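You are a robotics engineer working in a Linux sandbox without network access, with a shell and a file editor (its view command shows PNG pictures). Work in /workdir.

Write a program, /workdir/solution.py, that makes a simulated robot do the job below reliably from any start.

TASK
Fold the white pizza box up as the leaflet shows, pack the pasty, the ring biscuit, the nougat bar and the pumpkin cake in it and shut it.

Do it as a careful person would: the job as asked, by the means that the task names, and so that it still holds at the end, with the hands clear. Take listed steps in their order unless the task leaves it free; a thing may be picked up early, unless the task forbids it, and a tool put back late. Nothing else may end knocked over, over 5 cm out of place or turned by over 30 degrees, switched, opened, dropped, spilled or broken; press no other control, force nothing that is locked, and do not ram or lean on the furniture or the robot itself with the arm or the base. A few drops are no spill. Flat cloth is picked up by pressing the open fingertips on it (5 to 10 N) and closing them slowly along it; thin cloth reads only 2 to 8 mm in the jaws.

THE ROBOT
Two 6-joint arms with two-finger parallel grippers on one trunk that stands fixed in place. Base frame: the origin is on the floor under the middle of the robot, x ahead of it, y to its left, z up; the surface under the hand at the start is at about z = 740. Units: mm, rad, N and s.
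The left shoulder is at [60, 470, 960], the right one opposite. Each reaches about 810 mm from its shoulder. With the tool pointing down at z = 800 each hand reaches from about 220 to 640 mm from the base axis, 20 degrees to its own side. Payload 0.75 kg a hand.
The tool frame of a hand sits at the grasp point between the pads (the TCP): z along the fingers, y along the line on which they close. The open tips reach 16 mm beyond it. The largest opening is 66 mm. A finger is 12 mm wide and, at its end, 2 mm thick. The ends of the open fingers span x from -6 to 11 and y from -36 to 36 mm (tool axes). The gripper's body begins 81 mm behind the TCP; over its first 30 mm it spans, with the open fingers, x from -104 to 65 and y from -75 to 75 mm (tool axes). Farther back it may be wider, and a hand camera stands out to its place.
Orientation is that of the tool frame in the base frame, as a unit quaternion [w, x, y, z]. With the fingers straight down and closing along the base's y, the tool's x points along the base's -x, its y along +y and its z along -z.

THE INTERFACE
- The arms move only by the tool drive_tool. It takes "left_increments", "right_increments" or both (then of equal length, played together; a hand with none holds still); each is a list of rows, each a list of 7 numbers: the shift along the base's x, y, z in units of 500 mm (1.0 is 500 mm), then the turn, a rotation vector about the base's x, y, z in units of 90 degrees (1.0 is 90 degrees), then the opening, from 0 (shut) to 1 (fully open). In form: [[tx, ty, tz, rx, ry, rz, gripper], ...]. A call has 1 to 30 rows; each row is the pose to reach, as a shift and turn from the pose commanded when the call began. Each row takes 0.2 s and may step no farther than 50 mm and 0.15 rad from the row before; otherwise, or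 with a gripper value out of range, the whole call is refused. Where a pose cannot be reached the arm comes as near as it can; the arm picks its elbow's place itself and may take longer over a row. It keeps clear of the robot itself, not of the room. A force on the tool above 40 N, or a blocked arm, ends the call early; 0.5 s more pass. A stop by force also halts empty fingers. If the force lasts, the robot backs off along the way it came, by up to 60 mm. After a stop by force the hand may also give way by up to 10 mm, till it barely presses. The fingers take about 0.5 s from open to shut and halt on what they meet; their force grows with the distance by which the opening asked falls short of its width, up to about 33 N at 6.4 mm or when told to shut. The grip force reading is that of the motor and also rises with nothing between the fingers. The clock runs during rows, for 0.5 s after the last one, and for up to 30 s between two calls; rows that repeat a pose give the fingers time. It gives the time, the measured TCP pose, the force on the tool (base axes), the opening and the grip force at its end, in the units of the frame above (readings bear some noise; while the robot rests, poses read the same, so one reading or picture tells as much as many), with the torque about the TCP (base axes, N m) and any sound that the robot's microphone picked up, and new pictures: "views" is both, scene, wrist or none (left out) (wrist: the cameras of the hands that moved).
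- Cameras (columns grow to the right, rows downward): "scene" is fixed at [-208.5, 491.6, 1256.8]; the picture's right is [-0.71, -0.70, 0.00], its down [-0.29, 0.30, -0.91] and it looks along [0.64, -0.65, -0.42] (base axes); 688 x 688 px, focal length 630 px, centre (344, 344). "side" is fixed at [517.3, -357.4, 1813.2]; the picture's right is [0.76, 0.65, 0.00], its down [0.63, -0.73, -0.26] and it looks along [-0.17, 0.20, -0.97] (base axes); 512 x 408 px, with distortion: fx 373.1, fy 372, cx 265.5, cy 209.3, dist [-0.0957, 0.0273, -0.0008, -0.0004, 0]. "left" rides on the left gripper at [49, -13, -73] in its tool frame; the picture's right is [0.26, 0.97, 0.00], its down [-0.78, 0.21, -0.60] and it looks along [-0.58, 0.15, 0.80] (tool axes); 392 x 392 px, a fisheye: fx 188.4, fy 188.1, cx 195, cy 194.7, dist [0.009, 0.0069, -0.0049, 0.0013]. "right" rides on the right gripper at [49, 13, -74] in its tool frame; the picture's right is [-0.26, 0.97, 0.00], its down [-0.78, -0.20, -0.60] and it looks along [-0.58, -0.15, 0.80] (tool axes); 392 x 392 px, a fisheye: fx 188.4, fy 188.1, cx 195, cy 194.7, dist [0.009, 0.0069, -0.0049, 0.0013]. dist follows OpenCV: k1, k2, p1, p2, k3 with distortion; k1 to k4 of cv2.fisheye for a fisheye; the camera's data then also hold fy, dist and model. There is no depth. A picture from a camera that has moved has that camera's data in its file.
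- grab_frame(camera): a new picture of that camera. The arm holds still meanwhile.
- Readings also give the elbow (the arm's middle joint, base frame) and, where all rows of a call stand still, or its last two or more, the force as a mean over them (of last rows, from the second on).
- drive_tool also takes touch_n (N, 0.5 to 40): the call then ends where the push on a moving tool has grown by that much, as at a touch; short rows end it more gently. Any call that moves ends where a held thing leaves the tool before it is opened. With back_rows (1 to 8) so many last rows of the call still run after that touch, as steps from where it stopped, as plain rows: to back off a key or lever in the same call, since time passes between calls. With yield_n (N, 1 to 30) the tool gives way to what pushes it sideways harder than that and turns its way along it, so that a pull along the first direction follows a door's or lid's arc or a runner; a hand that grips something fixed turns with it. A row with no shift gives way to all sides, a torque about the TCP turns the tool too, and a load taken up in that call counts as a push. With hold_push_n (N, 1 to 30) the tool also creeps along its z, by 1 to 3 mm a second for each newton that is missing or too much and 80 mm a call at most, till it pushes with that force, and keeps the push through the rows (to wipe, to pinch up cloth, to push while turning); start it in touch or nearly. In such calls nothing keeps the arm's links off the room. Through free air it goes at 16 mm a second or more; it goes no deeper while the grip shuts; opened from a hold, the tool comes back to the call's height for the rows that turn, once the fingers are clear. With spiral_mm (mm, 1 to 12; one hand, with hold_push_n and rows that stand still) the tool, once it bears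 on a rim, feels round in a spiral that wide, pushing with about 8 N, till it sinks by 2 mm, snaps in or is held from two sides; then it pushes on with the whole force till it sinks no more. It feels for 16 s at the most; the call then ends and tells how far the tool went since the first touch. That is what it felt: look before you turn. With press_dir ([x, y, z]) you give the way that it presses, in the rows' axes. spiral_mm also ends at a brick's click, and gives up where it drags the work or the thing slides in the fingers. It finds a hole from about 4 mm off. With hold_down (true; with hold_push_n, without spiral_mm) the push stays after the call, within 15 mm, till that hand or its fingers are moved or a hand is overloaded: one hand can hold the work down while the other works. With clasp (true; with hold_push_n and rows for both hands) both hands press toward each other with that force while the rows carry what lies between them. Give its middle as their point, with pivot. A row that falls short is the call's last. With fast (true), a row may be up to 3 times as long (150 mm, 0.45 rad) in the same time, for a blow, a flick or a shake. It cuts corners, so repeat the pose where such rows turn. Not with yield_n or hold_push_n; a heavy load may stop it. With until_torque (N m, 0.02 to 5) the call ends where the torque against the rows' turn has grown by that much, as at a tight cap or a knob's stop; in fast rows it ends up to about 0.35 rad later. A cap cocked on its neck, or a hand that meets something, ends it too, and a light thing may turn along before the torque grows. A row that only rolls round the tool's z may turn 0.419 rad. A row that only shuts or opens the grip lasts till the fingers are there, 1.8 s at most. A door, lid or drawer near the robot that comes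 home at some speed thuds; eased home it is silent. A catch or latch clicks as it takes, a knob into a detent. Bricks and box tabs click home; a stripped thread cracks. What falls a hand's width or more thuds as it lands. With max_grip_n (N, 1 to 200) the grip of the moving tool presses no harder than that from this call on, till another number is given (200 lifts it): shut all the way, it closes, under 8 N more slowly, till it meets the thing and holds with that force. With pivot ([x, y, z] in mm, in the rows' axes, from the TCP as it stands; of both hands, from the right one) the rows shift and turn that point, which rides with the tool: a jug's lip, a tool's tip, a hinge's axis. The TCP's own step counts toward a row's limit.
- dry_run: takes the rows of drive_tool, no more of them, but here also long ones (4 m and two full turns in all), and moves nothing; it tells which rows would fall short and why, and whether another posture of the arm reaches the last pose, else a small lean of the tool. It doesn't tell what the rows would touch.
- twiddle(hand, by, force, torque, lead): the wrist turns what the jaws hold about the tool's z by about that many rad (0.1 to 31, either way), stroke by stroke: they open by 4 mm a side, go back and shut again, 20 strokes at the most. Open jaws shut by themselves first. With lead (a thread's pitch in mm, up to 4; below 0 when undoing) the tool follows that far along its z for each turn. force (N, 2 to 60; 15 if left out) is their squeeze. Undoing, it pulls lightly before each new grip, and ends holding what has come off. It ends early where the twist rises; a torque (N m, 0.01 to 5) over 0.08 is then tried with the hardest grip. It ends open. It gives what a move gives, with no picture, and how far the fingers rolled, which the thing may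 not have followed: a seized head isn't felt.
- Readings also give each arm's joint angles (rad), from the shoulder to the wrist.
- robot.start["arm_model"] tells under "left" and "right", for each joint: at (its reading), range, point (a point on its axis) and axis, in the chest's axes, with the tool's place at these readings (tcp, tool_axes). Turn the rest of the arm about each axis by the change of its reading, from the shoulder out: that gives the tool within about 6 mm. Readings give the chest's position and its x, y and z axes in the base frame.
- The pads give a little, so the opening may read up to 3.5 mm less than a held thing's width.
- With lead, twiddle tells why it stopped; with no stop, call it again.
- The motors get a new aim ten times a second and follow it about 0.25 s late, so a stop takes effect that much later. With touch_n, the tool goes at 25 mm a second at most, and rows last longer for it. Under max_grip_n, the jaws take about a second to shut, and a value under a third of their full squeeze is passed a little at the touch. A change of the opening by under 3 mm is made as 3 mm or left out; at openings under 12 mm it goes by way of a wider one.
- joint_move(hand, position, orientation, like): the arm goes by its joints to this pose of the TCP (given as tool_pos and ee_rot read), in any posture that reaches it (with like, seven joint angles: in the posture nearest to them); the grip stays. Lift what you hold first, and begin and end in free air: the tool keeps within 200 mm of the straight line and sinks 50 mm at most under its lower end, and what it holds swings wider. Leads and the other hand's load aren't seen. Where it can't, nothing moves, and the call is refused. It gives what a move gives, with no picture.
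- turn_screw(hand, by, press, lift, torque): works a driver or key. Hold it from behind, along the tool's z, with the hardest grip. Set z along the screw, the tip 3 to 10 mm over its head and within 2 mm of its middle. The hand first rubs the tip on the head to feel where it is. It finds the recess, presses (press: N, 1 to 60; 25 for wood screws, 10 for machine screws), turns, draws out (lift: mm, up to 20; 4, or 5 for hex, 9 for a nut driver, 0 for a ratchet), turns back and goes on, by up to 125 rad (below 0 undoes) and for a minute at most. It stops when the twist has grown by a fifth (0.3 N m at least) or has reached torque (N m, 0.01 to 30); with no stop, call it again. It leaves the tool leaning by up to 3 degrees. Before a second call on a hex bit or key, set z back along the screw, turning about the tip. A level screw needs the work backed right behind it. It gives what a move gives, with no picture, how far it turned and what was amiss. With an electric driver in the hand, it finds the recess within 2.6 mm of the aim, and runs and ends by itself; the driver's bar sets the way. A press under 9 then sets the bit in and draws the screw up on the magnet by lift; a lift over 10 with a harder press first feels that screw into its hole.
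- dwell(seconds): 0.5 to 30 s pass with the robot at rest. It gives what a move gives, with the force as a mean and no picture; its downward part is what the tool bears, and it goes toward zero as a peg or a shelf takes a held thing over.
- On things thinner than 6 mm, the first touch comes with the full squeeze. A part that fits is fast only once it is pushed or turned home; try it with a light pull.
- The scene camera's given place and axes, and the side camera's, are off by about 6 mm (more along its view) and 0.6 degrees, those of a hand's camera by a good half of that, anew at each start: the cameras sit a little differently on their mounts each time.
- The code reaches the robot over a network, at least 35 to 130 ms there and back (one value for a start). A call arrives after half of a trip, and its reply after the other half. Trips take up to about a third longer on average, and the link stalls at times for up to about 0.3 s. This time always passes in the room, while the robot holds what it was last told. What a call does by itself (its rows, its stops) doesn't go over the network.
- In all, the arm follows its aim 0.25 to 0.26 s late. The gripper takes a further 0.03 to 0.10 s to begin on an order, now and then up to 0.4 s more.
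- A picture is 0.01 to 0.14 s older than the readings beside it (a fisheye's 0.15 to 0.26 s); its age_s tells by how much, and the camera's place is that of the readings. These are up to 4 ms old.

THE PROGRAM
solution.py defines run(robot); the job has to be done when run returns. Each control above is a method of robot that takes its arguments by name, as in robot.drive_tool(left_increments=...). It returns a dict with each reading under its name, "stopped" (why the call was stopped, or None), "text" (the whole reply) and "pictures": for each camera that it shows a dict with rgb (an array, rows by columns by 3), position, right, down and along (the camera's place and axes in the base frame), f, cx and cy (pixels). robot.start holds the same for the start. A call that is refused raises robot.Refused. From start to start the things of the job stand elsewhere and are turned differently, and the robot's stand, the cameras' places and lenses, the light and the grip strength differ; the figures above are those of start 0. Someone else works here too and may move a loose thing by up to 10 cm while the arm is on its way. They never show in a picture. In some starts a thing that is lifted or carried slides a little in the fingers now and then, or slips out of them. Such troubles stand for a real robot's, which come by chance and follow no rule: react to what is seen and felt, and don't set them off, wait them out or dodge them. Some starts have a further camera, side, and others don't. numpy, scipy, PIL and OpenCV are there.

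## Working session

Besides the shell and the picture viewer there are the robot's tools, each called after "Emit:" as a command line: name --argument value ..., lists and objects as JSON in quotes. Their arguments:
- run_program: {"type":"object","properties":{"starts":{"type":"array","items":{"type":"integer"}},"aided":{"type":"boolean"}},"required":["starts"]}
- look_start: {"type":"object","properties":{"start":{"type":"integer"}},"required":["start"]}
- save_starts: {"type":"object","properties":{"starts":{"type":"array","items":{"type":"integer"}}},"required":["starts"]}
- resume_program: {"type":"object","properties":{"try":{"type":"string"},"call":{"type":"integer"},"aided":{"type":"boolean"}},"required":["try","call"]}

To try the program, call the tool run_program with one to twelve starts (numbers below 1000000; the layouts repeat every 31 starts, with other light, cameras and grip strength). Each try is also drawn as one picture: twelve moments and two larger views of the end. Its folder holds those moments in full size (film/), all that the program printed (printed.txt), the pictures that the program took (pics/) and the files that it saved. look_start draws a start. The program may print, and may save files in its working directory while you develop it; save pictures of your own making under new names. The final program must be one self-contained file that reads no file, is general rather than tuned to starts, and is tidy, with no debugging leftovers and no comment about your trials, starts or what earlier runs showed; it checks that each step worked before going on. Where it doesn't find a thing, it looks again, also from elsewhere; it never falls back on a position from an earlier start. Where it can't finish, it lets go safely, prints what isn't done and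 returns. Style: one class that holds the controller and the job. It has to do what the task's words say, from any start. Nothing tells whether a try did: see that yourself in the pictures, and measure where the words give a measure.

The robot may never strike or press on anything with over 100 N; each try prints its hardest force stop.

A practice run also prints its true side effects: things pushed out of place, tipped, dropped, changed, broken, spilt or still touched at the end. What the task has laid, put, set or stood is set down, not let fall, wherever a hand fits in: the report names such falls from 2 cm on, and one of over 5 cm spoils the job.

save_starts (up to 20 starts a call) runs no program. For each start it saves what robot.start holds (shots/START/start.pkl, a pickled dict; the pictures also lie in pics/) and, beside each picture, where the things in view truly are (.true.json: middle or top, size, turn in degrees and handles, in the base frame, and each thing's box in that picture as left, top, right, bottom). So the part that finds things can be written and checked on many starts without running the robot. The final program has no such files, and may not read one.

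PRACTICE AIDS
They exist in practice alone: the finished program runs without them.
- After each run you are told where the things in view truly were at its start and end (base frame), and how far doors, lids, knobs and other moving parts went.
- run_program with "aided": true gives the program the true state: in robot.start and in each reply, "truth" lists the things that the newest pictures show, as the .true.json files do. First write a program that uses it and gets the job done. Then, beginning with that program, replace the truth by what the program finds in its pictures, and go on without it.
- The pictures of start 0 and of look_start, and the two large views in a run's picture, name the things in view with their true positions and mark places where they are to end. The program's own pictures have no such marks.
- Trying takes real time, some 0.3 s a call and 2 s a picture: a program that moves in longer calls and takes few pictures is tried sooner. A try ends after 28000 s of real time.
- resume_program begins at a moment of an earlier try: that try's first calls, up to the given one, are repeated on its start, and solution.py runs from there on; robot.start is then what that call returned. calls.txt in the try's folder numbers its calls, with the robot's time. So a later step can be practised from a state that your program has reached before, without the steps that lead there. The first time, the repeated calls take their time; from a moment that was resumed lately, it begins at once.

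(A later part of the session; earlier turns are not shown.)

Emit:
run_program --starts '[310,312,313,316,319,320,323,334]' --aided true

```text
start 310: the program ran to its end; ended at 2435 s after 1099 calls; force stops 1, the hardest at 42 N; side effects: none; picture: runs/097_start310/film.png
truly, at the start (base frame, mm): white pizza box middle [334.0, -266.0, 741.0], turned 175.0 degrees; pasty middle [455.0, 237.0, 754.0], turned -5.0 degrees; white pizza box inside top [334.0, -267.0, 742.0], turned 175.0 degrees; ring biscuit middle [432.0, 163.0, 753.0], turned -9.0 degrees; nougat bar middle [439.0, 93.0, 753.0], turned -12.0 degrees; pumpkin cake middle [421.0, 37.0, 754.0], turned -7.0 degrees; white pizza box front wall middle [344.0, -145.0, 741.0], turned to -0.0 degrees (shut 90.0, open 0.0); baking sheet middle [440.0, 139.0, 744.0], turned -9.0 degrees; white pizza box wall top middle [346.0, -117.0, 741.0], turned to -0.0 degrees (shut 90.0, open 0.0); white pizza box left front ear middle [460.0, -154.0, 741.0], turned to -0.0 degrees (shut 90.0, open 0.0); white pizza box inner wall middle [349.0, -90.0, 741.0], turned to 0.0 degrees (shut 90.0, open 0.0); white pizza box left side middle [450.0, -276.0, 741.0], turned to 0.0 degrees (shut 90.0, open 0.0); white pizza box right front ear middle [228.0, -135.0, 741.0], turned to -0.0 degrees (shut 90.0, open 0.0); white pizza box right side middle [218.0, -256.0, 741.0], turned to 0.0 degrees (shut 90.0, open 0.0); white pizza box back wall middle [324.0, -386.0, 741.0], turned to -0.0 degrees (shut 90.0, open 0.0); box leaflet middle [637.0, -279.0, 873.0], turned -80.0 degrees
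truly, at the end (base frame, mm): white pizza box middle [409.0, -193.0, 741.0], turned -175.0 degrees; pasty middle [447.0, -233.0, 752.0], turned 96.0 degrees; white pizza box inside top [409.0, -194.0, 742.0], turned -175.0 degrees; ring biscuit middle [380.0, -156.0, 751.0], turned -53.0 degrees; nougat bar middle [377.0, -239.0, 751.0], turned 94.0 degrees; pumpkin cake middle [444.0, -152.0, 752.0], turned 95.0 degrees; white pizza box lid middle [412.0, -225.0, 850.0], turned to 57.9 degrees (shut 90.0, open 0.0); white pizza box right lid wing middle [324.0, -218.0, 837.0], turned to 89.4 degrees (shut 90.0, open 0.0); white pizza box left lid wing middle [496.0, -201.0, 837.0], turned to 93.0 degrees (shut 90.0, open 0.0); white pizza box back wall middle [418.0, -291.0, 766.0], turned to 82.1 degrees (shut 90.0, open 0.0); white pizza box lid flap middle [404.0, -135.0, 906.0], turned to 47.2 degrees (shut 90.0, open 0.0); white pizza box right back ear middle [354.0, -291.0, 767.0], turned to 89.1 degrees (shut 90.0, open 0.0); white pizza box left back ear middle [482.0, -279.0, 767.0], turned to 89.1 degrees (shut 90.0, open 0.0); box leaflet middle [637.0, -279.0, 873.0], turned -80.0 degrees; white pizza box right side middle [318.0, -201.0, 767.0], turned to 89.1 degrees (shut 90.0, open 0.0); white pizza box left side middle [500.0, -184.0, 767.0], turned to 89.1 degrees (shut 90.0, open 0.0)
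truly, parts that move: white pizza box front wall turns from 90 (shut) to 0 (open) degrees: -0 at the start, -0.1 to 90.5 on the way, 89.5 at the end; white pizza box wall top turns from 90 (shut) to 0 (open) degrees: -0 at the start, -0 to 145.6 on the way, 87 at the end; white pizza box left front ear turns from 90 (shut) to 0 (open) degrees: -0 at the start, -11.6 to 148.2 on the way, 89.6 at the end; white pizza box inner wall turns from 90 (shut) to 0 (open) degrees: 0 at the start, 0 to 108.4 on the way, 92.2 at the end; white pizza box left side turns from 90 (shut) to 0 (open) degrees: 0 at the start, 0 to 141.5 on the way, 89.1 at the end; white pizza box right front ear turns from 90 (shut) to 0 (open) degrees: -0 at the start, -7.3 to 150.8 on the way, 89.6 at the end; white pizza box right side turns from 90 (shut) to 0 (open) degrees: 0 at the start, 0 to 139.4 on the way, 89.1 at the end; white pizza box back wall turns from 90 (shut) to 0 (open) degrees: -0 at the start, -2.6 to 90.8 on the way, 82.1 at the end

start 312: the program ran to its end; ended at 2158 s after 946 calls; force stops 1, the hardest at 40 N; side effects: none; picture: runs/097_start312/film.png
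truly, at the start (base frame, mm): white pizza box middle [311.0, -186.0, 741.0], turned -176.0 degrees; pasty middle [353.0, 110.0, 754.0], turned 172.0 degrees; white pizza box inside top [311.0, -187.0, 742.0], turned -176.0 degrees; ring biscuit middle [381.0, 182.0, 753.0], turned 168.0 degrees; nougat bar middle [377.0, 252.0, 753.0], turned 165.0 degrees; pumpkin cake middle [399.0, 307.0, 754.0], turned 170.0 degrees; white pizza box left side middle [428.0, -177.0, 741.0], turned to 0.0 degrees (shut 90.0, open 0.0); white pizza box left front ear middle [418.0, -56.0, 741.0], turned to -0.0 degrees (shut 90.0, open 0.0); white pizza box front wall middle [302.0, -65.0, 741.0], turned to -0.0 degrees (shut 90.0, open 0.0); white pizza box wall top middle [300.0, -37.0, 741.0], turned to -0.0 degrees (shut 90.0, open 0.0); white pizza box inner wall middle [298.0, -9.0, 741.0], turned to 0.0 degrees (shut 90.0, open 0.0); white pizza box left back ear middle [436.0, -297.0, 741.0], turned to 0.0 degrees (shut 90.0, open 0.0); white pizza box back wall middle [320.0, -306.0, 741.0], turned to -0.0 degrees (shut 90.0, open 0.0); box leaflet middle [604.0, -304.0, 873.0], turned -90.0 degrees; baking sheet middle [373.0, 206.0, 744.0], turned 168.0 degrees; white pizza box right side middle [195.0, -194.0, 741.0], turned to 0.0 degrees (shut 90.0, open 0.0)
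truly, at the end (base frame, mm): white pizza box middle [341.0, -86.0, 741.0], turned -170.0 degrees; pasty middle [381.0, -122.0, 753.0], turned -82.0 degrees; white pizza box inside top [341.0, -87.0, 742.0], turned -170.0 degrees; ring biscuit middle [308.0, -55.0, 751.0], turned 127.0 degrees; nougat bar middle [315.0, -131.0, 751.0], turned -80.0 degrees; pumpkin cake middle [372.0, -46.0, 752.0], turned -80.0 degrees; white pizza box back wall middle [357.0, -181.0, 767.0], turned to 88.4 degrees (shut 90.0, open 0.0); white pizza box right back ear middle [294.0, -188.0, 767.0], turned to 90.7 degrees (shut 90.0, open 0.0); white pizza box left back ear middle [419.0, -166.0, 767.0], turned to 90.8 degrees (shut 90.0, open 0.0); white pizza box lid middle [342.0, -91.0, 789.0], turned to 93.6 degrees (shut 90.0, open 0.0); baking sheet middle [373.0, 206.0, 744.0], turned 168.0 degrees; white pizza box left lid wing middle [425.0, -74.0, 768.0], turned to 95.5 degrees (shut 90.0, open 0.0); white pizza box right lid wing middle [255.0, -104.0, 768.0], turned to 89.6 degrees (shut 90.0, open 0.0); white pizza box right side middle [251.0, -102.0, 767.0], turned to 89.5 degrees (shut 90.0, open 0.0); white pizza box left side middle [431.0, -70.0, 767.0], turned to 89.5 degrees (shut 90.0, open 0.0); box leaflet middle [605.0, -304.0, 873.0], turned -90.0 degrees
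truly, parts that move: white pizza box left side turns from 90 (shut) to 0 (open) degrees: 0 at the start, 0 to 140.2 on the way, 89.5 at the end; white pizza box left front ear turns from 90 (shut) to 0 (open) degrees: -0 at the start, -9 to 148 on the way, 89.6 at the end; white pizza box front wall turns from 90 (shut) to 0 (open) degrees: -0 at the start, -0.1 to 90.4 on the way, 89.5 at the end; white pizza box wall top turns from 90 (shut) to 0 (open) degrees: -0 at the start, -0 to 146.2 on the way, 88 at the end; white pizza box inner wall turns from 90 (shut) to 0 (open) degrees: 0 at the start, 0 to 106.1 on the way, 91.6 at the end; white pizza box left back ear turns from 90 (shut) to 0 (open) degrees: 0 at the start, -8.9 to 172 on the way, 90.8 at the end; white pizza box back wall turns from 90 (shut) to 0 (open) degrees: -0 at the start, -2.7 to 90.8 on the way, 88.4 at the end; white pizza box right side turns from 90 (shut) to 0 (open) degrees: 0 at the start, 0 to 138.9 on the way, 89.5 at the end

start 313: the program ran to its end; ended at 2541 s after 1153 calls; force stops 0; side effects: none; picture: runs/097_start313/film.png
truly, at the start (base frame, mm): white pizza box middle [464.0, -303.0, 741.0], turned -160.0 degrees; pasty middle [627.0, 122.0, 754.0], turned -61.0 degrees; white pizza box inside top [465.0, -304.0, 742.0], turned -160.0 degrees; ring biscuit middle [553.0, 101.0, 753.0], turned -65.0 degrees; nougat bar middle [499.0, 56.0, 753.0], turned -68.0 degrees; pumpkin cake middle [442.0, 40.0, 754.0], turned -63.0 degrees; white pizza box right side middle [355.0, -343.0, 741.0], turned to 0.0 degrees (shut 90.0, open 0.0); white pizza box front wall middle [422.0, -189.0, 741.0], turned to -0.0 degrees (shut 90.0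, open 0.0); baking sheet middle [538.0, 81.0, 744.0], turned -65.0 degrees; white pizza box right front ear middle [313.0, -229.0, 741.0], turned to -0.0 degrees (shut 90.0, open 0.0); white pizza box wall top middle [413.0, -163.0, 741.0], turned to -0.0 degrees (shut 90.0, open 0.0); white pizza box back wall middle [506.0, -416.0, 741.0], turned to -0.0 degrees (shut 90.0, open 0.0); white pizza box right back ear middle [397.0, -456.0, 741.0], turned to 0.0 degrees (shut 90.0, open 0.0); white pizza box left side middle [574.0, -262.0, 741.0], turned to 0.0 degrees (shut 90.0, open 0.0); white pizza box inner wall middle [403.0, -137.0, 741.0], turned to 0.0 degrees (shut 90.0, open 0.0); white pizza box left front ear middle [531.0, -148.0, 741.0], turned to -0.0 degrees (shut 90.0, open 0.0)
truly, at the end (base frame, mm): white pizza box middle [426.0, -186.0, 741.0], turned 180.0 degrees; pasty middle [459.0, -226.0, 753.0], turned -92.0 degrees; white pizza box inside top [426.0, -187.0, 742.0], turned 180.0 degrees; ring biscuit middle [399.0, -147.0, 751.0], turned -155.0 degrees; nougat bar middle [390.0, -226.0, 751.0], turned -90.0 degrees; pumpkin cake middle [464.0, -150.0, 752.0], turned 90.0 degrees; white pizza box lid middle [426.0, -217.0, 849.0], turned to 58.4 degrees (shut 90.0, open 0.0); white pizza box lid flap middle [426.0, -126.0, 904.0], turned to 48.1 degrees (shut 90.0, open 0.0); white pizza box right lid wing middle [338.0, -202.0, 836.0], turned to 90.1 degrees (shut 90.0, open 0.0); white pizza box left lid wing middle [512.0, -202.0, 836.0], turned to 93.8 degrees (shut 90.0, open 0.0); white pizza box back wall middle [425.0, -285.0, 766.0], turned to 82.3 degrees (shut 90.0, open 0.0); white pizza box right back ear middle [362.0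, -278.0, 766.0], turned to 89.8 degrees (shut 90.0, open 0.0); white pizza box left back ear middle [490.0, -279.0, 767.0], turned to 89.1 degrees (shut 90.0, open 0.0); white pizza box right side middle [334.0, -185.0, 767.0], turned to 89.7 degrees (shut 90.0, open 0.0); white pizza box left side middle [517.0, -186.0, 767.0], turned to 89.0 degrees (shut 90.0, open 0.0); white pizza box wall top middle [426.0, -93.0, 792.0], turned to 86.3 degrees (shut 90.0, open 0.0)
truly, parts that move: white pizza box right side turns from 90 (shut) to 0 (open) degrees: 0 at the start, 0 to 137.9 on the way, 89.7 at the end; white pizza box front wall turns from 90 (shut) to 0 (open) degrees: -0 at the start, -0.1 to 90.7 on the way, 89.5 at the end; white pizza box right front ear turns from 90 (shut) to 0 (open) degrees: -0 at the start, -4.3 to 151.9 on the way, 89.6 at the end; white pizza box wall top turns from 90 (shut) to 0 (open) degrees: -0 at the start, -0 to 146.7 on the way, 86.3 at the end; white pizza box back wall turns from 90 (shut) to 0 (open) degrees: -0 at the start, -1.3 to 90.8 on the way, 82.3 at the end; white pizza box right back ear turns from 90 (shut) to 0 (open) degrees: 0 at the start, -4.2 to 153 on the way, 89.8 at the end; white pizza box left side turns from 90 (shut) to 0 (open) degrees: 0 at the start, 0 to 135.4 on the way, 89 at the end; white pizza box inner wall turns from 90 (shut) to 0 (open) degrees: 0 at the start, 0 to 110 on the way, 92.8 at the end

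start 316: the program ran to its end; ended at 13 s after 7 calls; force stops 0; side effects: none; picture: runs/097_start316/film.png
truly, at the start (base frame, mm): white pizza box middle [375.0, -160.0, 741.0], turned -173.0 degrees; pasty middle [304.0, 338.0, 754.0], turned 9.0 degrees; white pizza box inside top [375.0, -161.0, 742.0], turned -173.0 degrees; ring biscuit middle [299.0, 261.0, 753.0], turned 5.0 degrees; nougat bar middle [323.0, 195.0, 753.0], turned 2.0 degrees; pumpkin cake middle [319.0, 136.0, 754.0], turned 7.0 degrees; white pizza box right front ear middle [244.0, -53.0, 741.0], turned to -0.0 degrees (shut 90.0, open 0.0); white pizza box front wall middle [360.0, -40.0, 741.0], turned to -0.0 degrees (shut 90.0, open 0.0); white pizza box wall top middle [356.0, -12.0, 741.0], turned to -0.0 degrees (shut 90.0, open 0.0); white pizza box inner wall middle [353.0, 16.0, 741.0], turned to 0.0 degrees (shut 90.0, open 0.0); baking sheet middle [313.0, 240.0, 744.0], turned 5.0 degrees; white pizza box right side middle [259.0, -174.0, 741.0], turned to 0.0 degrees (shut 90.0, open 0.0); white pizza box left front ear middle [475.0, -24.0, 741.0], turned to -0.0 degrees (shut 90.0, open 0.0); white pizza box left side middle [491.0, -145.0, 741.0], turned to 0.0 degrees (shut 90.0, open 0.0); white pizza box right back ear middle [275.0, -294.0, 741.0], turned to 0.0 degrees (shut 90.0, open 0.0); white pizza box back wall middle [390.0, -280.0, 741.0], turned to -0.0 degrees (shut 90.0, open 0.0)
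truly, at the end (base frame, mm): white pizza box middle [375.0, -160.0, 741.0], turned -173.0 degrees; pasty middle [304.0, 338.0, 754.0], turned 9.0 degrees; white pizza box inside top [375.0, -161.0, 742.0], turned -173.0 degrees; ring biscuit middle [299.0, 261.0, 753.0], turned 5.0 degrees; nougat bar middle [323.0, 195.0, 753.0], turned 2.0 degrees; pumpkin cake middle [319.0, 136.0, 754.0], turned 7.0 degrees; white pizza box front wall middle [360.0, -40.0, 741.0], turned to -0.0 degrees (shut 90.0, open 0.0); white pizza box right side middle [259.0, -174.0, 741.0], turned to 0.0 degrees (shut 90.0, open 0.0); white pizza box wall top middle [356.0, -12.0, 741.0], turned to -0.0 degrees (shut 90.0, open 0.0); white pizza box right front ear middle [244.0, -53.0, 741.0], turned to -0.0 degrees (shut 90.0, open 0.0); white pizza box inner wall middle [353.0, 16.0, 741.0], turned to 0.0 degrees (shut 90.0, open 0.0); white pizza box left side middle [491.0, -145.0, 741.0], turned to 0.0 degrees (shut 90.0, open 0.0); white pizza box left front ear middle [475.0, -24.0, 741.0], turned to -0.0 degrees (shut 90.0, open 0.0); white pizza box back wall middle [390.0, -280.0, 741.0], turned to -0.0 degrees (shut 90.0, open 0.0); white pizza box right back ear middle [275.0, -294.0, 741.0], turned to 0.0 degrees (shut 90.0, open 0.0); white pizza box left back ear middle [506.0, -264.0, 741.0], turned to 0.0 degrees (shut 90.0, open 0.0)
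truly, parts that move: white pizza box right front ear turns from 90 (shut) to 0 (open) degrees: -0 at the start, -0 to -0 on the way, -0 at the end; white pizza box front wall turns from 90 (shut) to 0 (open) degrees: -0 at the start, -0 to -0 on the way, -0 at the end; white pizza box wall top turns from 90 (shut) to 0 (open) degrees: -0 at the start, -0 to -0 on the way, -0 at the end; white pizza box inner wall turns from 90 (shut) to 0 (open) degrees: 0 at the start, 0 to 0 on the way, 0 at the end; white pizza box right side turns from 90 (shut) to 0 (open) degrees: 0 at the start, 0 to 0 on the way, 0 at the end; white pizza box left front ear turns from 90 (shut) to 0 (open) degrees: -0 at the start, -0 to -0 on the way, -0 at the end; white pizza box left side turns from 90 (shut) to 0 (open) degrees: 0 at the start, 0 to 0 on the way, 0 at the end; white pizza box right back ear turns from 90 (shut) to 0 (open) degrees: 0 at the start, 0 to 0 on the way, 0 at the end

start 319: the program ran to its end; ended at 1987 s after 907 calls; force stops 0; side effects: none; picture: runs/097_start319/film.png
truly, at the start (base frame, mm): white pizza box middle [426.0, -159.0, 741.0], turned 161.0 degrees; pasty middle [343.0, 133.0, 754.0], turned 109.0 degrees; white pizza box inside top [426.0, -160.0, 742.0], turned 161.0 degrees; ring biscuit middle [420.0, 141.0, 753.0], turned 105.0 degrees; nougat bar middle [481.0, 175.0, 753.0], turned 102.0 degrees; pumpkin cake middle [540.0, 181.0, 754.0], turned 107.0 degrees; baking sheet middle [438.0, 158.0, 744.0], turned 105.0 degrees; white pizza box right front ear middle [354.0, -6.0, 741.0], turned to -0.0 degrees (shut 90.0, open 0.0); white pizza box inner wall middle [482.0, 9.0, 741.0], turned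 to 0.0 degrees (shut 90.0, open 0.0); white pizza box right side middle [315.0, -122.0, 741.0], turned to 0.0 degrees (shut 90.0, open 0.0); white pizza box wall top middle [473.0, -17.0, 741.0], turned to -0.0 degrees (shut 90.0, open 0.0); white pizza box right back ear middle [278.0, -236.0, 741.0], turned to 0.0 degrees (shut 90.0, open 0.0); white pizza box front wall middle [465.0, -44.0, 741.0], turned to -0.0 degrees (shut 90.0, open 0.0); white pizza box back wall middle [388.0, -273.0, 741.0], turned to -0.0 degrees (shut 90.0, open 0.0); white pizza box right lid wing middle [248.0, -353.0, 741.0], turned to 0.0 degrees (shut 90.0, open 0.0); white pizza box left front ear middle [575.0, -80.0, 741.0], turned to -0.0 degrees (shut 90.0, open 0.0)
truly, at the end (base frame, mm): white pizza box middle [399.0, -195.0, 741.0], turned -176.0 degrees; pasty middle [434.0, -233.0, 753.0], turned 92.0 degrees; white pizza box inside top [399.0, -196.0, 742.0], turned -176.0 degrees; ring biscuit middle [369.0, -162.0, 751.0], turned 58.0 degrees; nougat bar middle [366.0, -238.0, 751.0], turned 93.0 degrees; pumpkin cake middle [433.0, -157.0, 752.0], turned 93.0 degrees; white pizza box back wall middle [405.0, -291.0, 767.0], turned to 89.3 degrees (shut 90.0, open 0.0); white pizza box right back ear middle [341.0, -291.0, 767.0], turned to 90.9 degrees (shut 90.0, open 0.0); white pizza box left back ear middle [469.0, -283.0, 767.0], turned to 91.5 degrees (shut 90.0, open 0.0); white pizza box lid middle [399.0, -200.0, 789.0], turned to 92.7 degrees (shut 90.0, open 0.0); white pizza box left lid wing middle [484.0, -191.0, 768.0], turned to 95.1 degrees (shut 90.0, open 0.0); white pizza box right lid wing middle [312.0, -203.0, 768.0], turned to 89.5 degrees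 (shut 90.0, open 0.0); white pizza box right side middle [307.0, -201.0, 767.0], turned to 89.5 degrees (shut 90.0, open 0.0); white pizza box left side middle [490.0, -189.0, 767.0], turned to 89.5 degrees (shut 90.0, open 0.0); white pizza box wall top middle [392.0, -102.0, 792.0], turned to 89.4 degrees (shut 90.0, open 0.0); baking sheet middle [438.0, 158.0, 744.0], turned 105.0 degrees
truly, parts that move: white pizza box right front ear turns from 90 (shut) to 0 (open) degrees: -0 at the start, -3.2 to 149.6 on the way, 89.6 at the end; white pizza box inner wall turns from 90 (shut) to 0 (open) degrees: 0 at the start, 0 to 106.9 on the way, 89.8 at the end; white pizza box right side turns from 90 (shut) to 0 (open) degrees: 0 at the start, 0 to 136.5 on the way, 89.5 at the end; white pizza box wall top turns from 90 (shut) to 0 (open) degrees: -0 at the start, -0 to 146.8 on the way, 89.4 at the end; white pizza box right back ear turns from 90 (shut) to 0 (open) degrees: 0 at the start, -3.1 to 154 on the way, 90.9 at the end; white pizza box front wall turns from 90 (shut) to 0 (open) degrees: -0 at the start, -0.1 to 90.9 on the way, 89.4 at the end; white pizza box back wall turns from 90 (shut) to 0 (open) degrees: -0 at the start, -2.7 to 90.8 on the way, 89.3 at the end; white pizza box right lid wing turns from 90 (shut) to 0 (open) degrees: 0 at the start, 0 to 159.3 on the way, 89.5 at the end

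start 320: the program ran to its end; ended at 2311 s after 1048 calls; force stops 0; side effects: none; picture: runs/097_start320/film.png
truly, at the start (base frame, mm): white pizza box middle [394.0, -94.0, 741.0], turned -175.0 degrees; pasty middle [403.0, 208.0, 754.0], turned 116.0 degrees; white pizza box inside top [394.0, -96.0, 742.0], turned -175.0 degrees; ring biscuit middle [479.0, 225.0, 753.0], turned 112.0 degrees; nougat bar middle [536.0, 267.0, 753.0], turned 109.0 degrees; pumpkin cake middle [593.0, 279.0, 754.0], turned 114.0 degrees; white pizza box right side middle [278.0, -104.0, 741.0], turned to 0.0 degrees (shut 90.0, open 0.0); white pizza box right front ear middle [268.0, 18.0, 741.0], turned to -0.0 degrees (shut 90.0, open 0.0); white pizza box front wall middle [384.0, 26.0, 741.0], turned to -0.0 degrees (shut 90.0, open 0.0); white pizza box wall top middle [382.0, 54.0, 741.0], turned to -0.0 degrees (shut 90.0, open 0.0); white pizza box inner wall middle [380.0, 82.0, 741.0], turned to 0.0 degrees (shut 90.0, open 0.0); white pizza box right back ear middle [288.0, -224.0, 741.0], turned to 0.0 degrees (shut 90.0, open 0.0); white pizza box back wall middle [404.0, -215.0, 741.0], turned to -0.0 degrees (shut 90.0, open 0.0); baking sheet middle [495.0, 244.0, 744.0], turned 112.0 degrees; white pizza box left side middle [510.0, -85.0, 741.0], turned to 0.0 degrees (shut 90.0, open 0.0); white pizza box left front ear middle [500.0, 37.0, 741.0], turned to -0.0 degrees (shut 90.0, open 0.0)
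truly, at the end (base frame, mm): white pizza box middle [333.0, -67.0, 741.0], turned -170.0 degrees; pasty middle [375.0, -102.0, 753.0], turned 98.0 degrees; white pizza box inside top [333.0, -68.0, 742.0], turned -170.0 degrees; ring biscuit middle [299.0, -35.0, 751.0], turned 73.0 degrees; nougat bar middle [308.0, -117.0, 751.0], turned 101.0 degrees; pumpkin cake middle [364.0, -27.0, 752.0], turned 100.0 degrees; white pizza box back wall middle [350.0, -162.0, 767.0], turned to 87.7 degrees (shut 90.0, open 0.0); white pizza box left back ear middle [412.0, -147.0, 767.0], turned to 89.7 degrees (shut 90.0, open 0.0); white pizza box right back ear middle [287.0, -169.0, 767.0], turned to 90.2 degrees (shut 90.0, open 0.0); white pizza box lid middle [334.0, -73.0, 789.0], turned to 94.3 degrees (shut 90.0, open 0.0); white pizza box left lid wing middle [417.0, -55.0, 768.0], turned to 95.6 degrees (shut 90.0, open 0.0); white pizza box right lid wing middle [247.0, -86.0, 768.0], turned to 89.8 degrees (shut 90.0, open 0.0); white pizza box left side middle [423.0, -50.0, 767.0], turned to 89.5 degrees (shut 90.0, open 0.0); white pizza box right side middle [243.0, -83.0, 767.0], turned to 89.6 degrees (shut 90.0, open 0.0); baking sheet middle [495.0, 244.0, 744.0], turned 112.0 degrees; white pizza box wall top middle [316.0, 25.0, 792.0], turned to 89.7 degrees (shut 90.0, open 0.0)
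truly, parts that move: white pizza box right side turns from 90 (shut) to 0 (open) degrees: 0 at the start, 0 to 136.1 on the way, 89.6 at the end; white pizza box right front ear turns from 90 (shut) to 0 (open) degrees: -0 at the start, -1.3 to 149.7 on the way, 89.6 at the end; white pizza box front wall turns from 90 (shut) to 0 (open) degrees: -0 at the start, -0.1 to 90.5 on the way, 89.5 at the end; white pizza box wall top turns from 90 (shut) to 0 (open) degrees: -0 at the start, -0 to 144.9 on the way, 89.7 at the end; white pizza box inner wall turns from 90 (shut) to 0 (open) degrees: 0 at the start, 0 to 106.7 on the way, 89.7 at the end; white pizza box right back ear turns from 90 (shut) to 0 (open) degrees: 0 at the start, -1.3 to 154.8 on the way, 90.2 at the end; white pizza box back wall turns from 90 (shut) to 0 (open) degrees: -0 at the start, -2.6 to 90.8 on the way, 87.7 at the end; white pizza box left side turns from 90 (shut) to 0 (open) degrees: 0 at the start, 0 to 138.9 on the way, 89.5 at the end

start 323: the program ran to its end; ended at 1329 s after 633 calls; force stops 0; side effects: none; picture: runs/097_start323/film.png
truly, at the start (base frame, mm): white pizza box middle [500.0, -231.0, 741.0], turned -163.0 degrees; pasty middle [502.0, 204.0, 754.0], turned 94.0 degrees; white pizza box inside top [501.0, -232.0, 742.0], turned -163.0 degrees; ring biscuit middle [579.0, 193.0, 753.0], turned 90.0 degrees; nougat bar middle [646.0, 211.0, 753.0], turned 87.0 degrees; pumpkin cake middle [705.0, 201.0, 754.0], turned 92.0 degrees; white pizza box right front ear middle [354.0, -147.0, 741.0], turned to -0.0 degrees (shut 90.0, open 0.0); white pizza box inner wall middle [449.0, -62.0, 741.0], turned to 0.0 degrees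 (shut 90.0, open 0.0); white pizza box wall top middle [457.0, -88.0, 741.0], turned to -0.0 degrees (shut 90.0, open 0.0); white pizza box front wall middle [465.0, -115.0, 741.0], turned to -0.0 degrees (shut 90.0, open 0.0); white pizza box right side middle [388.0, -264.0, 741.0], turned to 0.0 degrees (shut 90.0, open 0.0); white pizza box left front ear middle [577.0, -81.0, 741.0], turned to -0.0 degrees (shut 90.0, open 0.0)
truly, at the end (base frame, mm): white pizza box middle [413.0, -195.0, 741.0], turned 179.0 degrees; pasty middle [502.0, 204.0, 754.0], turned 94.0 degrees; white pizza box inside top [413.0, -196.0, 743.0], turned 179.0 degrees; ring biscuit middle [579.0, 193.0, 753.0], turned 90.0 degrees; nougat bar middle [646.0, 211.0, 753.0], turned 87.0 degrees; pumpkin cake middle [705.0, 201.0, 754.0], turned 92.0 degrees; white pizza box inner wall middle [414.0, -93.0, 793.0], turned to 72.7 degrees (shut 90.0, open 0.0); white pizza box wall top middle [414.0, -69.0, 785.0], turned to 42.2 degrees (shut 90.0, open 0.0); white pizza box left front ear middle [477.0, -100.0, 768.0], turned to 85.8 degrees (shut 90.0, open 0.0); white pizza box front wall middle [414.0, -84.0, 762.0], turned to 52.9 degrees (shut 90.0, open 0.0); white pizza box left side middle [505.0, -196.0, 767.0], turned to 86.6 degrees (shut 90.0, open 0.0); white pizza box right front ear middle [350.0, -99.0, 768.0], turned to 86.2 degrees (shut 90.0, open 0.0); white pizza box right side middle [320.0, -194.0, 767.0], turned to 86.5 degrees (shut 90.0, open 0.0); white pizza box left back ear middle [477.0, -290.0, 768.0], turned to 85.9 degrees (shut 90.0, open 0.0); white pizza box right back ear middle [346.0, -291.0, 768.0], turned to 81.4 degrees (shut 90.0, open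 0.0); white pizza box back wall middle [411.0, -316.0, 741.0], turned to -0.0 degrees (shut 90.0, open 0.0)
truly, parts that move: white pizza box right front ear turns from 90 (shut) to 0 (open) degrees: -0 at the start, -3.3 to 149.3 on the way, 86.2 at the end; white pizza box inner wall turns from 90 (shut) to 0 (open) degrees: 0 at the start, 0 to 136 on the way, 72.7 at the end; white pizza box wall top turns from 90 (shut) to 0 (open) degrees: -0 at the start, -0 to 148.2 on the way, 42.2 at the end; white pizza box front wall turns from 90 (shut) to 0 (open) degrees: -0 at the start, -0 to 90.5 on the way, 52.9 at the end; white pizza box right side turns from 90 (shut) to 0 (open) degrees: 0 at the start, 0 to 137.4 on the way, 86.5 at the end; white pizza box left front ear turns from 90 (shut) to 0 (open) degrees: -0 at the start, -10.3 to 147.9 on the way, 85.8 at the end; white pizza box back wall turns from 90 (shut) to 0 (open) degrees: -0 at the start, -3.9 to 1.5 on the way, -0 at the end; white pizza box left side turns from 90 (shut) to 0 (open) degrees: 0 at the start, 0 to 140.8 on the way, 86.6 at the end

start 334: the program ran to its end; ended at 2340 s after 1041 calls; force stops 3, the hardest at 40 N; side effects: bake box lid is still touched; picture: runs/097_start334/film.png
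truly, at the start (base frame, mm): white pizza box middle [376.0, -110.0, 741.0], turned 145.0 degrees; pasty middle [524.0, 226.0, 754.0], turned -74.0 degrees; white pizza box inside top [375.0, -111.0, 742.0], turned 145.0 degrees; ring biscuit middle [447.0, 221.0, 753.0], turned -78.0 degrees; nougat bar middle [384.0, 189.0, 753.0], turned -81.0 degrees; pumpkin cake middle [325.0, 186.0, 754.0], turned -76.0 degrees; white pizza box right side middle [280.0, -43.0, 741.0], turned to 0.0 degrees (shut 90.0, open 0.0); white pizza box back wall middle [307.0, -209.0, 741.0], turned to -0.0 degrees (shut 90.0, open 0.0); baking sheet middle [428.0, 204.0, 744.0], turned -78.0 degrees; white pizza box right back ear middle [212.0, -142.0, 741.0], turned to 0.0 degrees (shut 90.0, open 0.0); white pizza box left side middle [472.0, -177.0, 741.0], turned to -0.0 degrees (shut 90.0, open 0.0); white pizza box front wall middle [445.0, -11.0, 741.0], turned to -0.0 degrees (shut 90.0, open 0.0); white pizza box left back ear middle [402.0, -275.0, 741.0], turned to 0.0 degrees (shut 90.0, open 0.0); white pizza box right front ear middle [351.0, 57.0, 741.0], turned to -0.0 degrees (shut 90.0, open 0.0); white pizza box wall top middle [461.0, 12.0, 741.0], turned to -0.0 degrees (shut 90.0, open 0.0); white pizza box lid middle [240.0, -304.0, 741.0], turned to -0.0 degrees (shut 90.0, open 0.0)
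truly, at the end (base frame, mm): white pizza box middle [360.0, -15.0, 741.0], turned -165.0 degrees; pasty middle [401.0, -41.0, 753.0], turned -75.0 degrees; white pizza box inside top [360.0, -16.0, 742.0], turned -165.0 degrees; ring biscuit middle [322.0, 20.0, 751.0], turned -111.0 degrees; nougat bar middle [329.0, -48.0, 751.0], turned -77.0 degrees; pumpkin cake middle [384.0, 34.0, 752.0], turned -75.0 degrees; white pizza box lid middle [385.0, -108.0, 880.0], turned to 25.4 degrees (shut 90.0, open 0.0); white pizza box wall top middle [336.0, 75.0, 792.0], turned to 86.9 degrees (shut 90.0, open 0.0); white pizza box lid flap middle [376.0, -75.0, 975.0], turned to 67.4 degrees (shut 90.0, open 0.0); white pizza box front wall middle [336.0, 78.0, 767.0], turned to 89.4 degrees (shut 90.0, open 0.0); white pizza box right lid wing middle [295.0, -111.0, 881.0], turned to 89.4 degrees (shut 90.0, open 0.0); white pizza box inner wall middle [337.0, 72.0, 767.0], turned to 92.2 degrees (shut 90.0, open 0.0); white pizza box left lid wing middle [469.0, -66.0, 881.0], turned to 75.2 degrees (shut 90.0, open 0.0); white pizza box right front ear middle [276.0, 59.0, 767.0], turned to 89.6 degrees (shut 90.0, open 0.0); white pizza box left front ear middle [397.0, 91.0, 767.0], turned to 89.6 degrees (shut 90.0, open 0.0); white pizza box back wall middle [386.0, -114.0, 766.0], turned to 73.1 degrees (shut 90.0, open 0.0)
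truly, parts that move: white pizza box right side turns from 90 (shut) to 0 (open) degrees: 0 at the start, 0 to 137.7 on the way, 89.1 at the end; white pizza box back wall turns from 90 (shut) to 0 (open) degrees: -0 at the start, -2.7 to 91.4 on the way, 73.1 at the end; white pizza box right back ear turns from 90 (shut) to 0 (open) degrees: 0 at the start, -3.9 to 156.1 on the way, 102.4 at the end; white pizza box left side turns from 90 (shut) to 0 (open) degrees: -0 at the start, -0 to 141.5 on the way, 89 at the end; white pizza box front wall turns from 90 (shut) to 0 (open) degrees: -0 at the start, -0.1 to 90.7 on the way, 89.4 at the end; white pizza box left back ear turns from 90 (shut) to 0 (open) degrees: 0 at the start, -11.5 to 167.9 on the way, 103.2 at the end; white pizza box right front ear turns from 90 (shut) to 0 (open) degrees: -0 at the start, -3.9 to 152 on the way, 89.6 at the end; white pizza box wall top turns from 90 (shut) to 0 (open) degrees: -0 at the start, -0 to 147.7 on the way, 86.9 at the end
```

```bash
cd /workdir; for s in 310 313 316 323 334; do echo "=== $s"; cat runs/097_start$s/out.txt | cut -c1-150; done
```

```text
=== 310
# cal 55 t130
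STOP 82 row 2 (right hand): F at 42 N 
again 82 the right hand was held up
STOP 112 row 23 (right hand): slip
# FolLefSidUp 121 t274 Ls84 Rs0 Lf0 Rf0 Lb0 Rb0
move [ 329. -271.] -5 [ 400. -244.] 5 left side
# FolRigSidUp 200 t455 Ls83 Rs83 Lf0 Rf-0 Lb0 Rb-0
# FolLefFroEarIn 223 t507 Ls75 Rs83 Lf86 Rf-0 Lb0 Rb-0
# FolLefBacEarIn 249 t569 Ls73 Rs83 Lf86 Rf-0 Lb88 Rb-0
# FolRigFroEarIn 272 t622 Ls73 Rs72 Lf86 Rf88 Lb88 Rb-0
# FolRigBacEarIn 295 t674 Ls73 Rs76 Lf86 Rf88 Lb88 Rb82
move [ 401. -245.] 6 [ 380. -292.] -10 right side
# PryTopOfFroWalUp 339 t765 F-0 A36 B1
# CreTopOfFroWal 382 t863 F0 A86 B2
# StaLefSidUpr 398 t896 Ls84 Rs83 Lf86 Rf88 Lb88 Rb82
# StaRigSidUpr 413 t927 Ls84 Rs83 Lf86 Rf88 Lb88 Rb82
STOP 442 row 16 (right hand): slip
# FolFroWalUp 463 t1032 Ls84 Rs83 Lf86 Rf88 F40 A79 B1
move [ 370. -314.] -6 [ 380. -196.] -5 left side
STOP 496 row 2 (left hand): slip
STOP 503 row 15 (left hand): slip
STOP 509 row 2 (right hand): slip
STOP 511 row 2 (right hand): slip
TEXT 519 heard: click, click
# RolInnWalOve 522 t1146 Ls89 Rs89 Lf90 Rf90 F90 A84 B95
# PreLefBacEarIn 543 t1191 Ls89 Rs89 Lf90 Rf90 Lb102 Rb82
loc 563 [-1.4 -0.   0.4] 0.79 Rb92>62
# PreRigBacEarIn 563 t1237 Ls89 Rs89 Lf90 Rf90 Lb102 Rb92
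move [ 377. -197.] -5 [ 370. -136.] -20 front wall
STOP 613 row 18 (right hand): slip
# FolLefLidWinIn 647 t1422 K-0 L0 Lw96 Rw0 P0
move [ 358. -133.] -21 [ 400. -196.] 5 front wall
# FolRigLidWinIn 727 t1603 K-0 L0 Lw96 Rw95 P0
STOP 753 row 3 (right hand): slip
# FolLidFlaIn 773 t1699 K-0 L0 Lw96 Rw95 P62
# RaiBacWal 807 t1775 K27 L-2 Lw96 Rw90 P54
tray [-120.  -50.] [429.4 271.6] 82 [425.0, 250.0] -6.0
move [ 398. -178.] 4 [340. -76.] 10 front wall
# BriBoxWitRea 849 t1874 K27 L-2 Lw96 Rw90 P54
# PacPas 863 t1904 K27 L-2 Lw96 Rw90 P54
# PacRinBis 875 t1930 K27 L-2 Lw96 Rw90 P54
# PacNouBar 887 t1957 K27 L-2 Lw96 Rw90 P54
# PacPumCak 899 t1982 K27 L-2 Lw96 Rw90 P54
move [339. -75.] 10 [ 400. -196.] 5 front wall
tray [-20. -10.] [440. 142.] 82 [443.0, 155.0] -6.0
tray [-10. -20.] [440. 142.] 82 [441.0, 146.0] -7.0
# PutTraBac 939 t2080 K27 L-2 Lw96 Rw90 P54
poor 0.59
loc 995 [0.1 0.5 0.3] 0.85 Lb89>75 Rb89>75 Lw95>66 Rw89>74 P48>51 K82>83 L58>57
again 995 the lid sprang open
loc 1001 [-0.6 -5.   0.2] 0.92 Lb89>79 Rb89>79 Lw95>62 Rw89>75 P48>46 K82>87 L58>52
poor 0.60
loc 1045 [-4.5 -2.7  0.3] 0.65 Lb89>78 Rb89>86 Lw93>46 Rw89>83 P48>64 K82>84 L58>67
again 1045 the lid sprang open
loc 1051 [-0.6 -6.5  0.2] 0.86 Lb89>73 Rb89>69 Lw93>60 Rw89>77 P48>46 K82>89 L58>51
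poor 0.60
loc 1097 [0.1 1.5 0.2] 0.75 Lb89>74 Rb89>73 Lw93>43 Rw89>83 P47>67 K82>81 L58>58
again 1097 the lid sprang open
TROUBLE 1099 the lid sprang open ['attempt', 'shut']
=== 313
# cal 55 t132
STOP 117 row 1 (right hand): slip
# FolRigSidUp 124 t276 Ls0 Rs82 Lf0 Rf-1 Lb0 Rb-1
move [ 461. -303.] 21 [ 420. -268.] -0 right side
# FolLefSidUp 193 t436 Ls80 Rs82 Lf-0 Rf-1 Lb-0 Rb-1
# FolLefFroEarIn 218 t489 Ls72 Rs81 Lf84 Rf-1 Lb-0 Rb-1
# FolLefBacEarIn 241 t543 Ls69 Rs81 Lf84 Rf-1 Lb88 Rb-1
# FolRigFroEarIn 266 t598 Ls69 Rs72 Lf83 Rf88 Lb87 Rb-1
# FolRigBacEarIn 291 t652 Ls69 Rs72 Lf83 Rf88 Lb87 Rb83
move [ 406. -269.] -0 [ 440. -280.] -5 right side
# PryTopOfFroWalUp 336 t744 F-0 A33 B1
# CreTopOfFroWal 381 t844 F0 A86 B2
# StaRigSidUpr 394 t872 Ls69 Rs82 Lf84 Rf88 Lb87 Rb83
# StaLefSidUpr 410 t904 Ls81 Rs82 Lf84 Rf88 Lb87 Rb83
STOP 454 row 16 (right hand): slip
# FolFroWalUp 489 t1072 Ls80 Rs82 Lf84 Rf88 F46 A74 B1
move [ 436. -302.] -2 [ 410. -196.] -0 right side
STOP 529 row 4 (left hand): slip
STOP 535 row 3 (right hand): slip
TEXT 544 heard: click, click
# RolInnWalOve 547 t1186 Ls89 Rs89 Lf90 Rf90 F90 A84 B95
# PreLefBacEarIn 571 t1239 Ls89 Rs89 Lf90 Rf90 Lb99 Rb82
loc 594 [-1.  -0.1  0.1] 0.77 Rb90>58
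# PreRigBacEarIn 594 t1288 Ls89 Rs89 Lf90 Rf90 Lb99 Rb90
move [ 407. -197.] -3 [ 440. -280.] 20 front wall
# FolLefLidWinIn 665 t1447 K-0 L0 Lw96 Rw0 P0
STOP 719 row 18 (right hand): slip
# FolRigLidWinIn 753 t1632 K-0 L0 Lw95 Rw95 P0
STOP 780 row 16 (right hand): slip
# FolLidFlaIn 800 t1730 K-0 L0 Lw95 Rw95 P63
poor 0.51
move [ 426. -260.] 18 [ 410. -196.] 0 front wall
poor 0.53
loc 859 [-0.2  3.1 -0.9] 0.61 Lb99>78 Rb90>87 Lw95>99 Rw90>97 P55>89 K27>27 L-2>1
# RaiBacWal 859 t1869 K27 L-2 Lw95 Rw90 P55
tray [  0. -50.] [480.2 205.2] 22 [492.0, 182.0] -64.0
poor 0.55
loc 891 [ 0.2  0.1 -0.5] 0.62 Lb99>66 Rb90>95 Lw95>106 Rw90>96 P55>75 K27>21 L-2>12
move [ 414. -195.] -0 [350. -64.] -0 left side
# BriBoxWitRea 901 t1984 K27 L-2 Lw95 Rw90 P55
# PacPumCak 917 t2016 K27 L-2 Lw95 Rw90 P55
# PacNouBar 932 t2042 K27 L-2 Lw95 Rw90 P55
# PacRinBis 945 t2070 K27 L-2 Lw95 Rw90 P55
# PacPas 962 t2106 K27 L-2 Lw95 Rw90 P55
move [352. -62.] -1 [ 410. -196.] 0 left side
poor 0.54
loc 984 [ 0.5  0.5 -0.2] 0.56 Lb99>58 Rb90>100 Lw95>102 Rw90>93 P55>73 K27>18 L-2>16
tray [20. 20.] [532.  86.] 22 [533.0, 99.0] -64.0
tray [ 90. -10.] [532.  86.] 22 [538.0, 81.0] -66.0
# PutTraBac 1010 t2222 K27 L-2 Lw95 Rw90 P55
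poor 0.56
loc 1021 [ 0.4 -0.2 -0.4] 0.62 Lb99>50 Rb90>100 Lw95>105 Rw90>95 P55>73 K27>17 L-2>16
poor 0.48
loc 1063 [ 0.5 -3.4  0.1] 0.84 Lb89>79 Rb90>86 Lw94>109 Rw90>61 P48>49 K82>86 L58>54
again 1063 the lid sprang open
loc 1069 [ 0.3 -8.8 -0.1] 0.93 Lb89>85 Rb90>86 Lw94>100 Rw90>75 P48>48 K82>92 L58>48
loc 1106 [-0.7 -2.4  0.1] 0.83 P48>89 K82>85 L58>55
again 1106 the lid sprang open
loc 1112 [ 0.2  8.  -0. ] 0.95 Lb89>64 Rb90>65 Lw94>62 Rw90>76 P48>48 K82>75 L58>66
loc 1151 [-0.2 -2.   0.1] 0.81 P48>88 K82>85 L58>55
again 1151 the lid sprang open
TROUBLE 1153 the lid sprang open ['attempt', 'shut']
=== 316
TROUBLE 7 the right hand can not reach [ 328. -104.  910.] ['travel', 'solve']
=== 323
# cal 54 t127
move [ 500. -231.] 17 [ 420. -184.] 17 None
STOP 82 row 18 (right hand): slip
STOP 97 row 16 (right hand): slip
# FolLefSidUp 133 t297 Ls84 Rs0 Lf0 Rf0 Lb0 Rb0
# FolRigSidUp 199 t438 Ls83 Rs81 Lf0 Rf-1 Lb0 Rb-1
# FolLefFroEarIn 224 t493 Ls74 Rs81 Lf86 Rf-1 Lb0 Rb-1
# FolLefBacEarIn 247 t546 Ls72 Rs81 Lf86 Rf-1 Lb87 Rb-1
# FolRigFroEarIn 270 t599 Ls72 Rs71 Lf86 Rf87 Lb87 Rb-1
# FolRigBacEarIn 293 t651 Ls72 Rs73 Lf86 Rf87 Lb87 Rb83
move [ 414. -195.] 20 [ 440. -220.] 20 right side
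# PryTopOfFroWalUp 340 t747 F-0 A34 B1
# CreTopOfFroWal 382 t838 F0 A86 B2
move [ 444. -221.] 22 [ 410. -196.] 0 right side
# StaLefSidUpr 408 t894 Ls84 Rs82 Lf86 Rf87 Lb87 Rb83
# StaRigSidUpr 421 t923 Ls84 Rs82 Lf86 Rf87 Lb87 Rb83
loc 442 [-0.  -0.9 -0.1] 0.91 F23>32
loc 456 [ 0.2  0.8 -0.2] 0.85 F23>39
# FolFroWalUp 456 t995 Ls84 Rs82 Lf86 Rf87 F23 A85 B1
loc 460 [-1.3 13.  -0.2] 0.92
again 485 the inner wall does not go down
move [ 396. -204.] -3 [ 410. -196.] 0 right side
again 562 the tabs of the inner wall did not click
loc 569 [-0.4  1.6 -0.1] 0.90 Ls84>84 Rs82>81 Lf86>66 Lb86>95 Rf86>73 Rb82>90 A34>97 F44>39 B78>13
STOP 594 row 2 (left hand): slip
STOP 604 row 2 (right hand): slip
again 630 the tabs of the inner wall did not click
TROUBLE 633 the tabs of the inner wall did not click ['attempt', 'lock_front']
=== 334
# cal 55 t131
move [ 376. -109.] -35 [ 420. -100.] -35 None
STOP 93 row 16 (right hand): slip
# FolLefSidUp 143 t321 Ls84 Rs0 Lf0 Rf0 Lb0 Rb0
# FolRigSidUp 189 t427 Ls84 Rs82 Lf0 Rf-1 Lb0 Rb-1
move [ 407. -100.] -34 [ 400. -196.] 5 right side
# FolLefFroEarIn 224 t508 Ls75 Rs82 Lf86 Rf-1 Lb0 Rb-1
# FolLefBacEarIn 248 t568 Ls73 Rs81 Lf86 Rf-1 Lb86 Rb-1
# FolRigFroEarIn 272 t624 Ls73 Rs71 Lf86 Rf89 Lb86 Rb-1
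# FolRigBacEarIn 294 t676 Ls73 Rs73 Lf86 Rf89 Lb86 Rb82
move [ 398. -194.] 5 [ 400. -244.] -10 right side
# PryTopOfFroWalUp 337 t767 F-0 A33 B1
# CreTopOfFroWal 387 t873 F0 A87 B2
# StaLefSidUpr 401 t904 Ls85 Rs82 Lf86 Rf89 Lb86 Rb82
# StaRigSidUpr 414 t932 Ls84 Rs82 Lf86 Rf89 Lb86 Rb82
loc 449 [0.9 0.3 0. ] 0.89 F32>25
# FolFroWalUp 464 t1038 Ls84 Rs82 Lf86 Rf89 F41 A77 B1
move [ 389. -266.] -7 [ 400. -196.] -0 right side
STOP 496 row 2 (left hand): slip
STOP 509 row 3 (right hand): slip
TEXT 518 heard: click, click
# RolInnWalOve 521 t1152 Ls89 Rs89 Lf90 Rf90 F90 A85 B94
# PreLefBacEarIn 542 t1198 Ls89 Rs89 Lf90 Rf90 Lb99 Rb81
# PreRigBacEarIn 563 t1244 Ls89 Rs89 Lf90 Rf90 Lb99 Rb92
move [ 396. -194.] -2 [ 440. -136.] -15 right side
STOP 600 row 16 (right hand): slip
loc 620 [ 1.9 -0.8 -0.2] 0.81 Lw76>95
# FolLefLidWinIn 620 t1369 K-0 L0 Lw76 Rw1 P0
move [ 429. -136.] -16 [ 400. -196.] 5 right side
# FolRigLidWinIn 692 t1525 K-0 L0 Lw76 Rw93 P0
poor 0.33
loc 733 [ 0.9 -0.4  0.1] 0.62 Lb99>95 Rb92>91 Lw76>78 Rw93>91 P36>8
poor 0.48
loc 753 [ 1.3 -0.3  0.1] 0.61 Lb99>99 Rb92>95 Lw76>78 Rw93>91 P45>15
poor 0.48
loc 775 [ 0.8 -0.3  0.1] 0.61 Lb99>103 Rb92>92 Lw76>78 Rw93>91 P51>22
poor 0.50
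loc 795 [0.8 0.5 0.2] 0.63 Lb99>100 Rb92>96 Lw76>79 Rw93>91 P58>33
poor 0.50
loc 815 [0.8 0.6 0.1] 0.62 Lb99>104 Rb92>96 Lw76>79 Rw93>91 P63>48
poor 0.51
loc 837 [0.8 0.2 0.2] 0.57 Lb99>104 Rb92>92 Lw76>79 Rw93>90 P68>97
# FolLidFlaIn 837 t1871 K-0 L0 Lw76 Rw93 P68
poor 0.50
loc 880 [0.  1.3 0.1] 0.60 Lb99>104 Rb92>88 Lw76>82 Rw89>91 P68>52 K27>20 L-2>6
# RaiBacWal 880 t1972 K27 L-2 Lw76 Rw89 P68
move [ 400. -183.] 3 [330. -88.] 10 front wall
# BriBoxWitRea 903 t2037 K27 L-2 Lw76 Rw89 P68
# PacPumCak 917 t2068 K27 L-2 Lw76 Rw89 P68
# PacNouBar 929 t2091 K27 L-2 Lw76 Rw89 P68
# PacRinBis 944 t2120 K27 L-2 Lw76 Rw89 P68
# PacPas 958 t2150 K27 L-2 Lw76 Rw89 P68
# PutTraBac 958 t2150 K27 L-2 Lw76 Rw89 P68
STOP 980 row 3 (right hand): F at 40 N 
again 980 the right hand was held up
loc 989 [0.4 0.2 0.1] 0.76 Lb99>92 Rb92>88 Lw76>69 Rw89>95 P68>60 K74>21 L17>40
STOP 1007 row 3 (right hand): F at 40 N 
again 1007 the right hand was held up
loc 1016 [ 0.2 -0.8  0.1] 0.72 Lb99>100 Rb92>92 Lw75>72 Rw89>103 P68>64 K75>25 L17>36
STOP 1037 row 3 (right hand): F at 40 N 
again 1037 the right hand was held up
TROUBLE 1041 the right hand was held up ['attempt', 'shut', 'tuck_flap', 'lower', 'line', 'follow', 'drive']
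```

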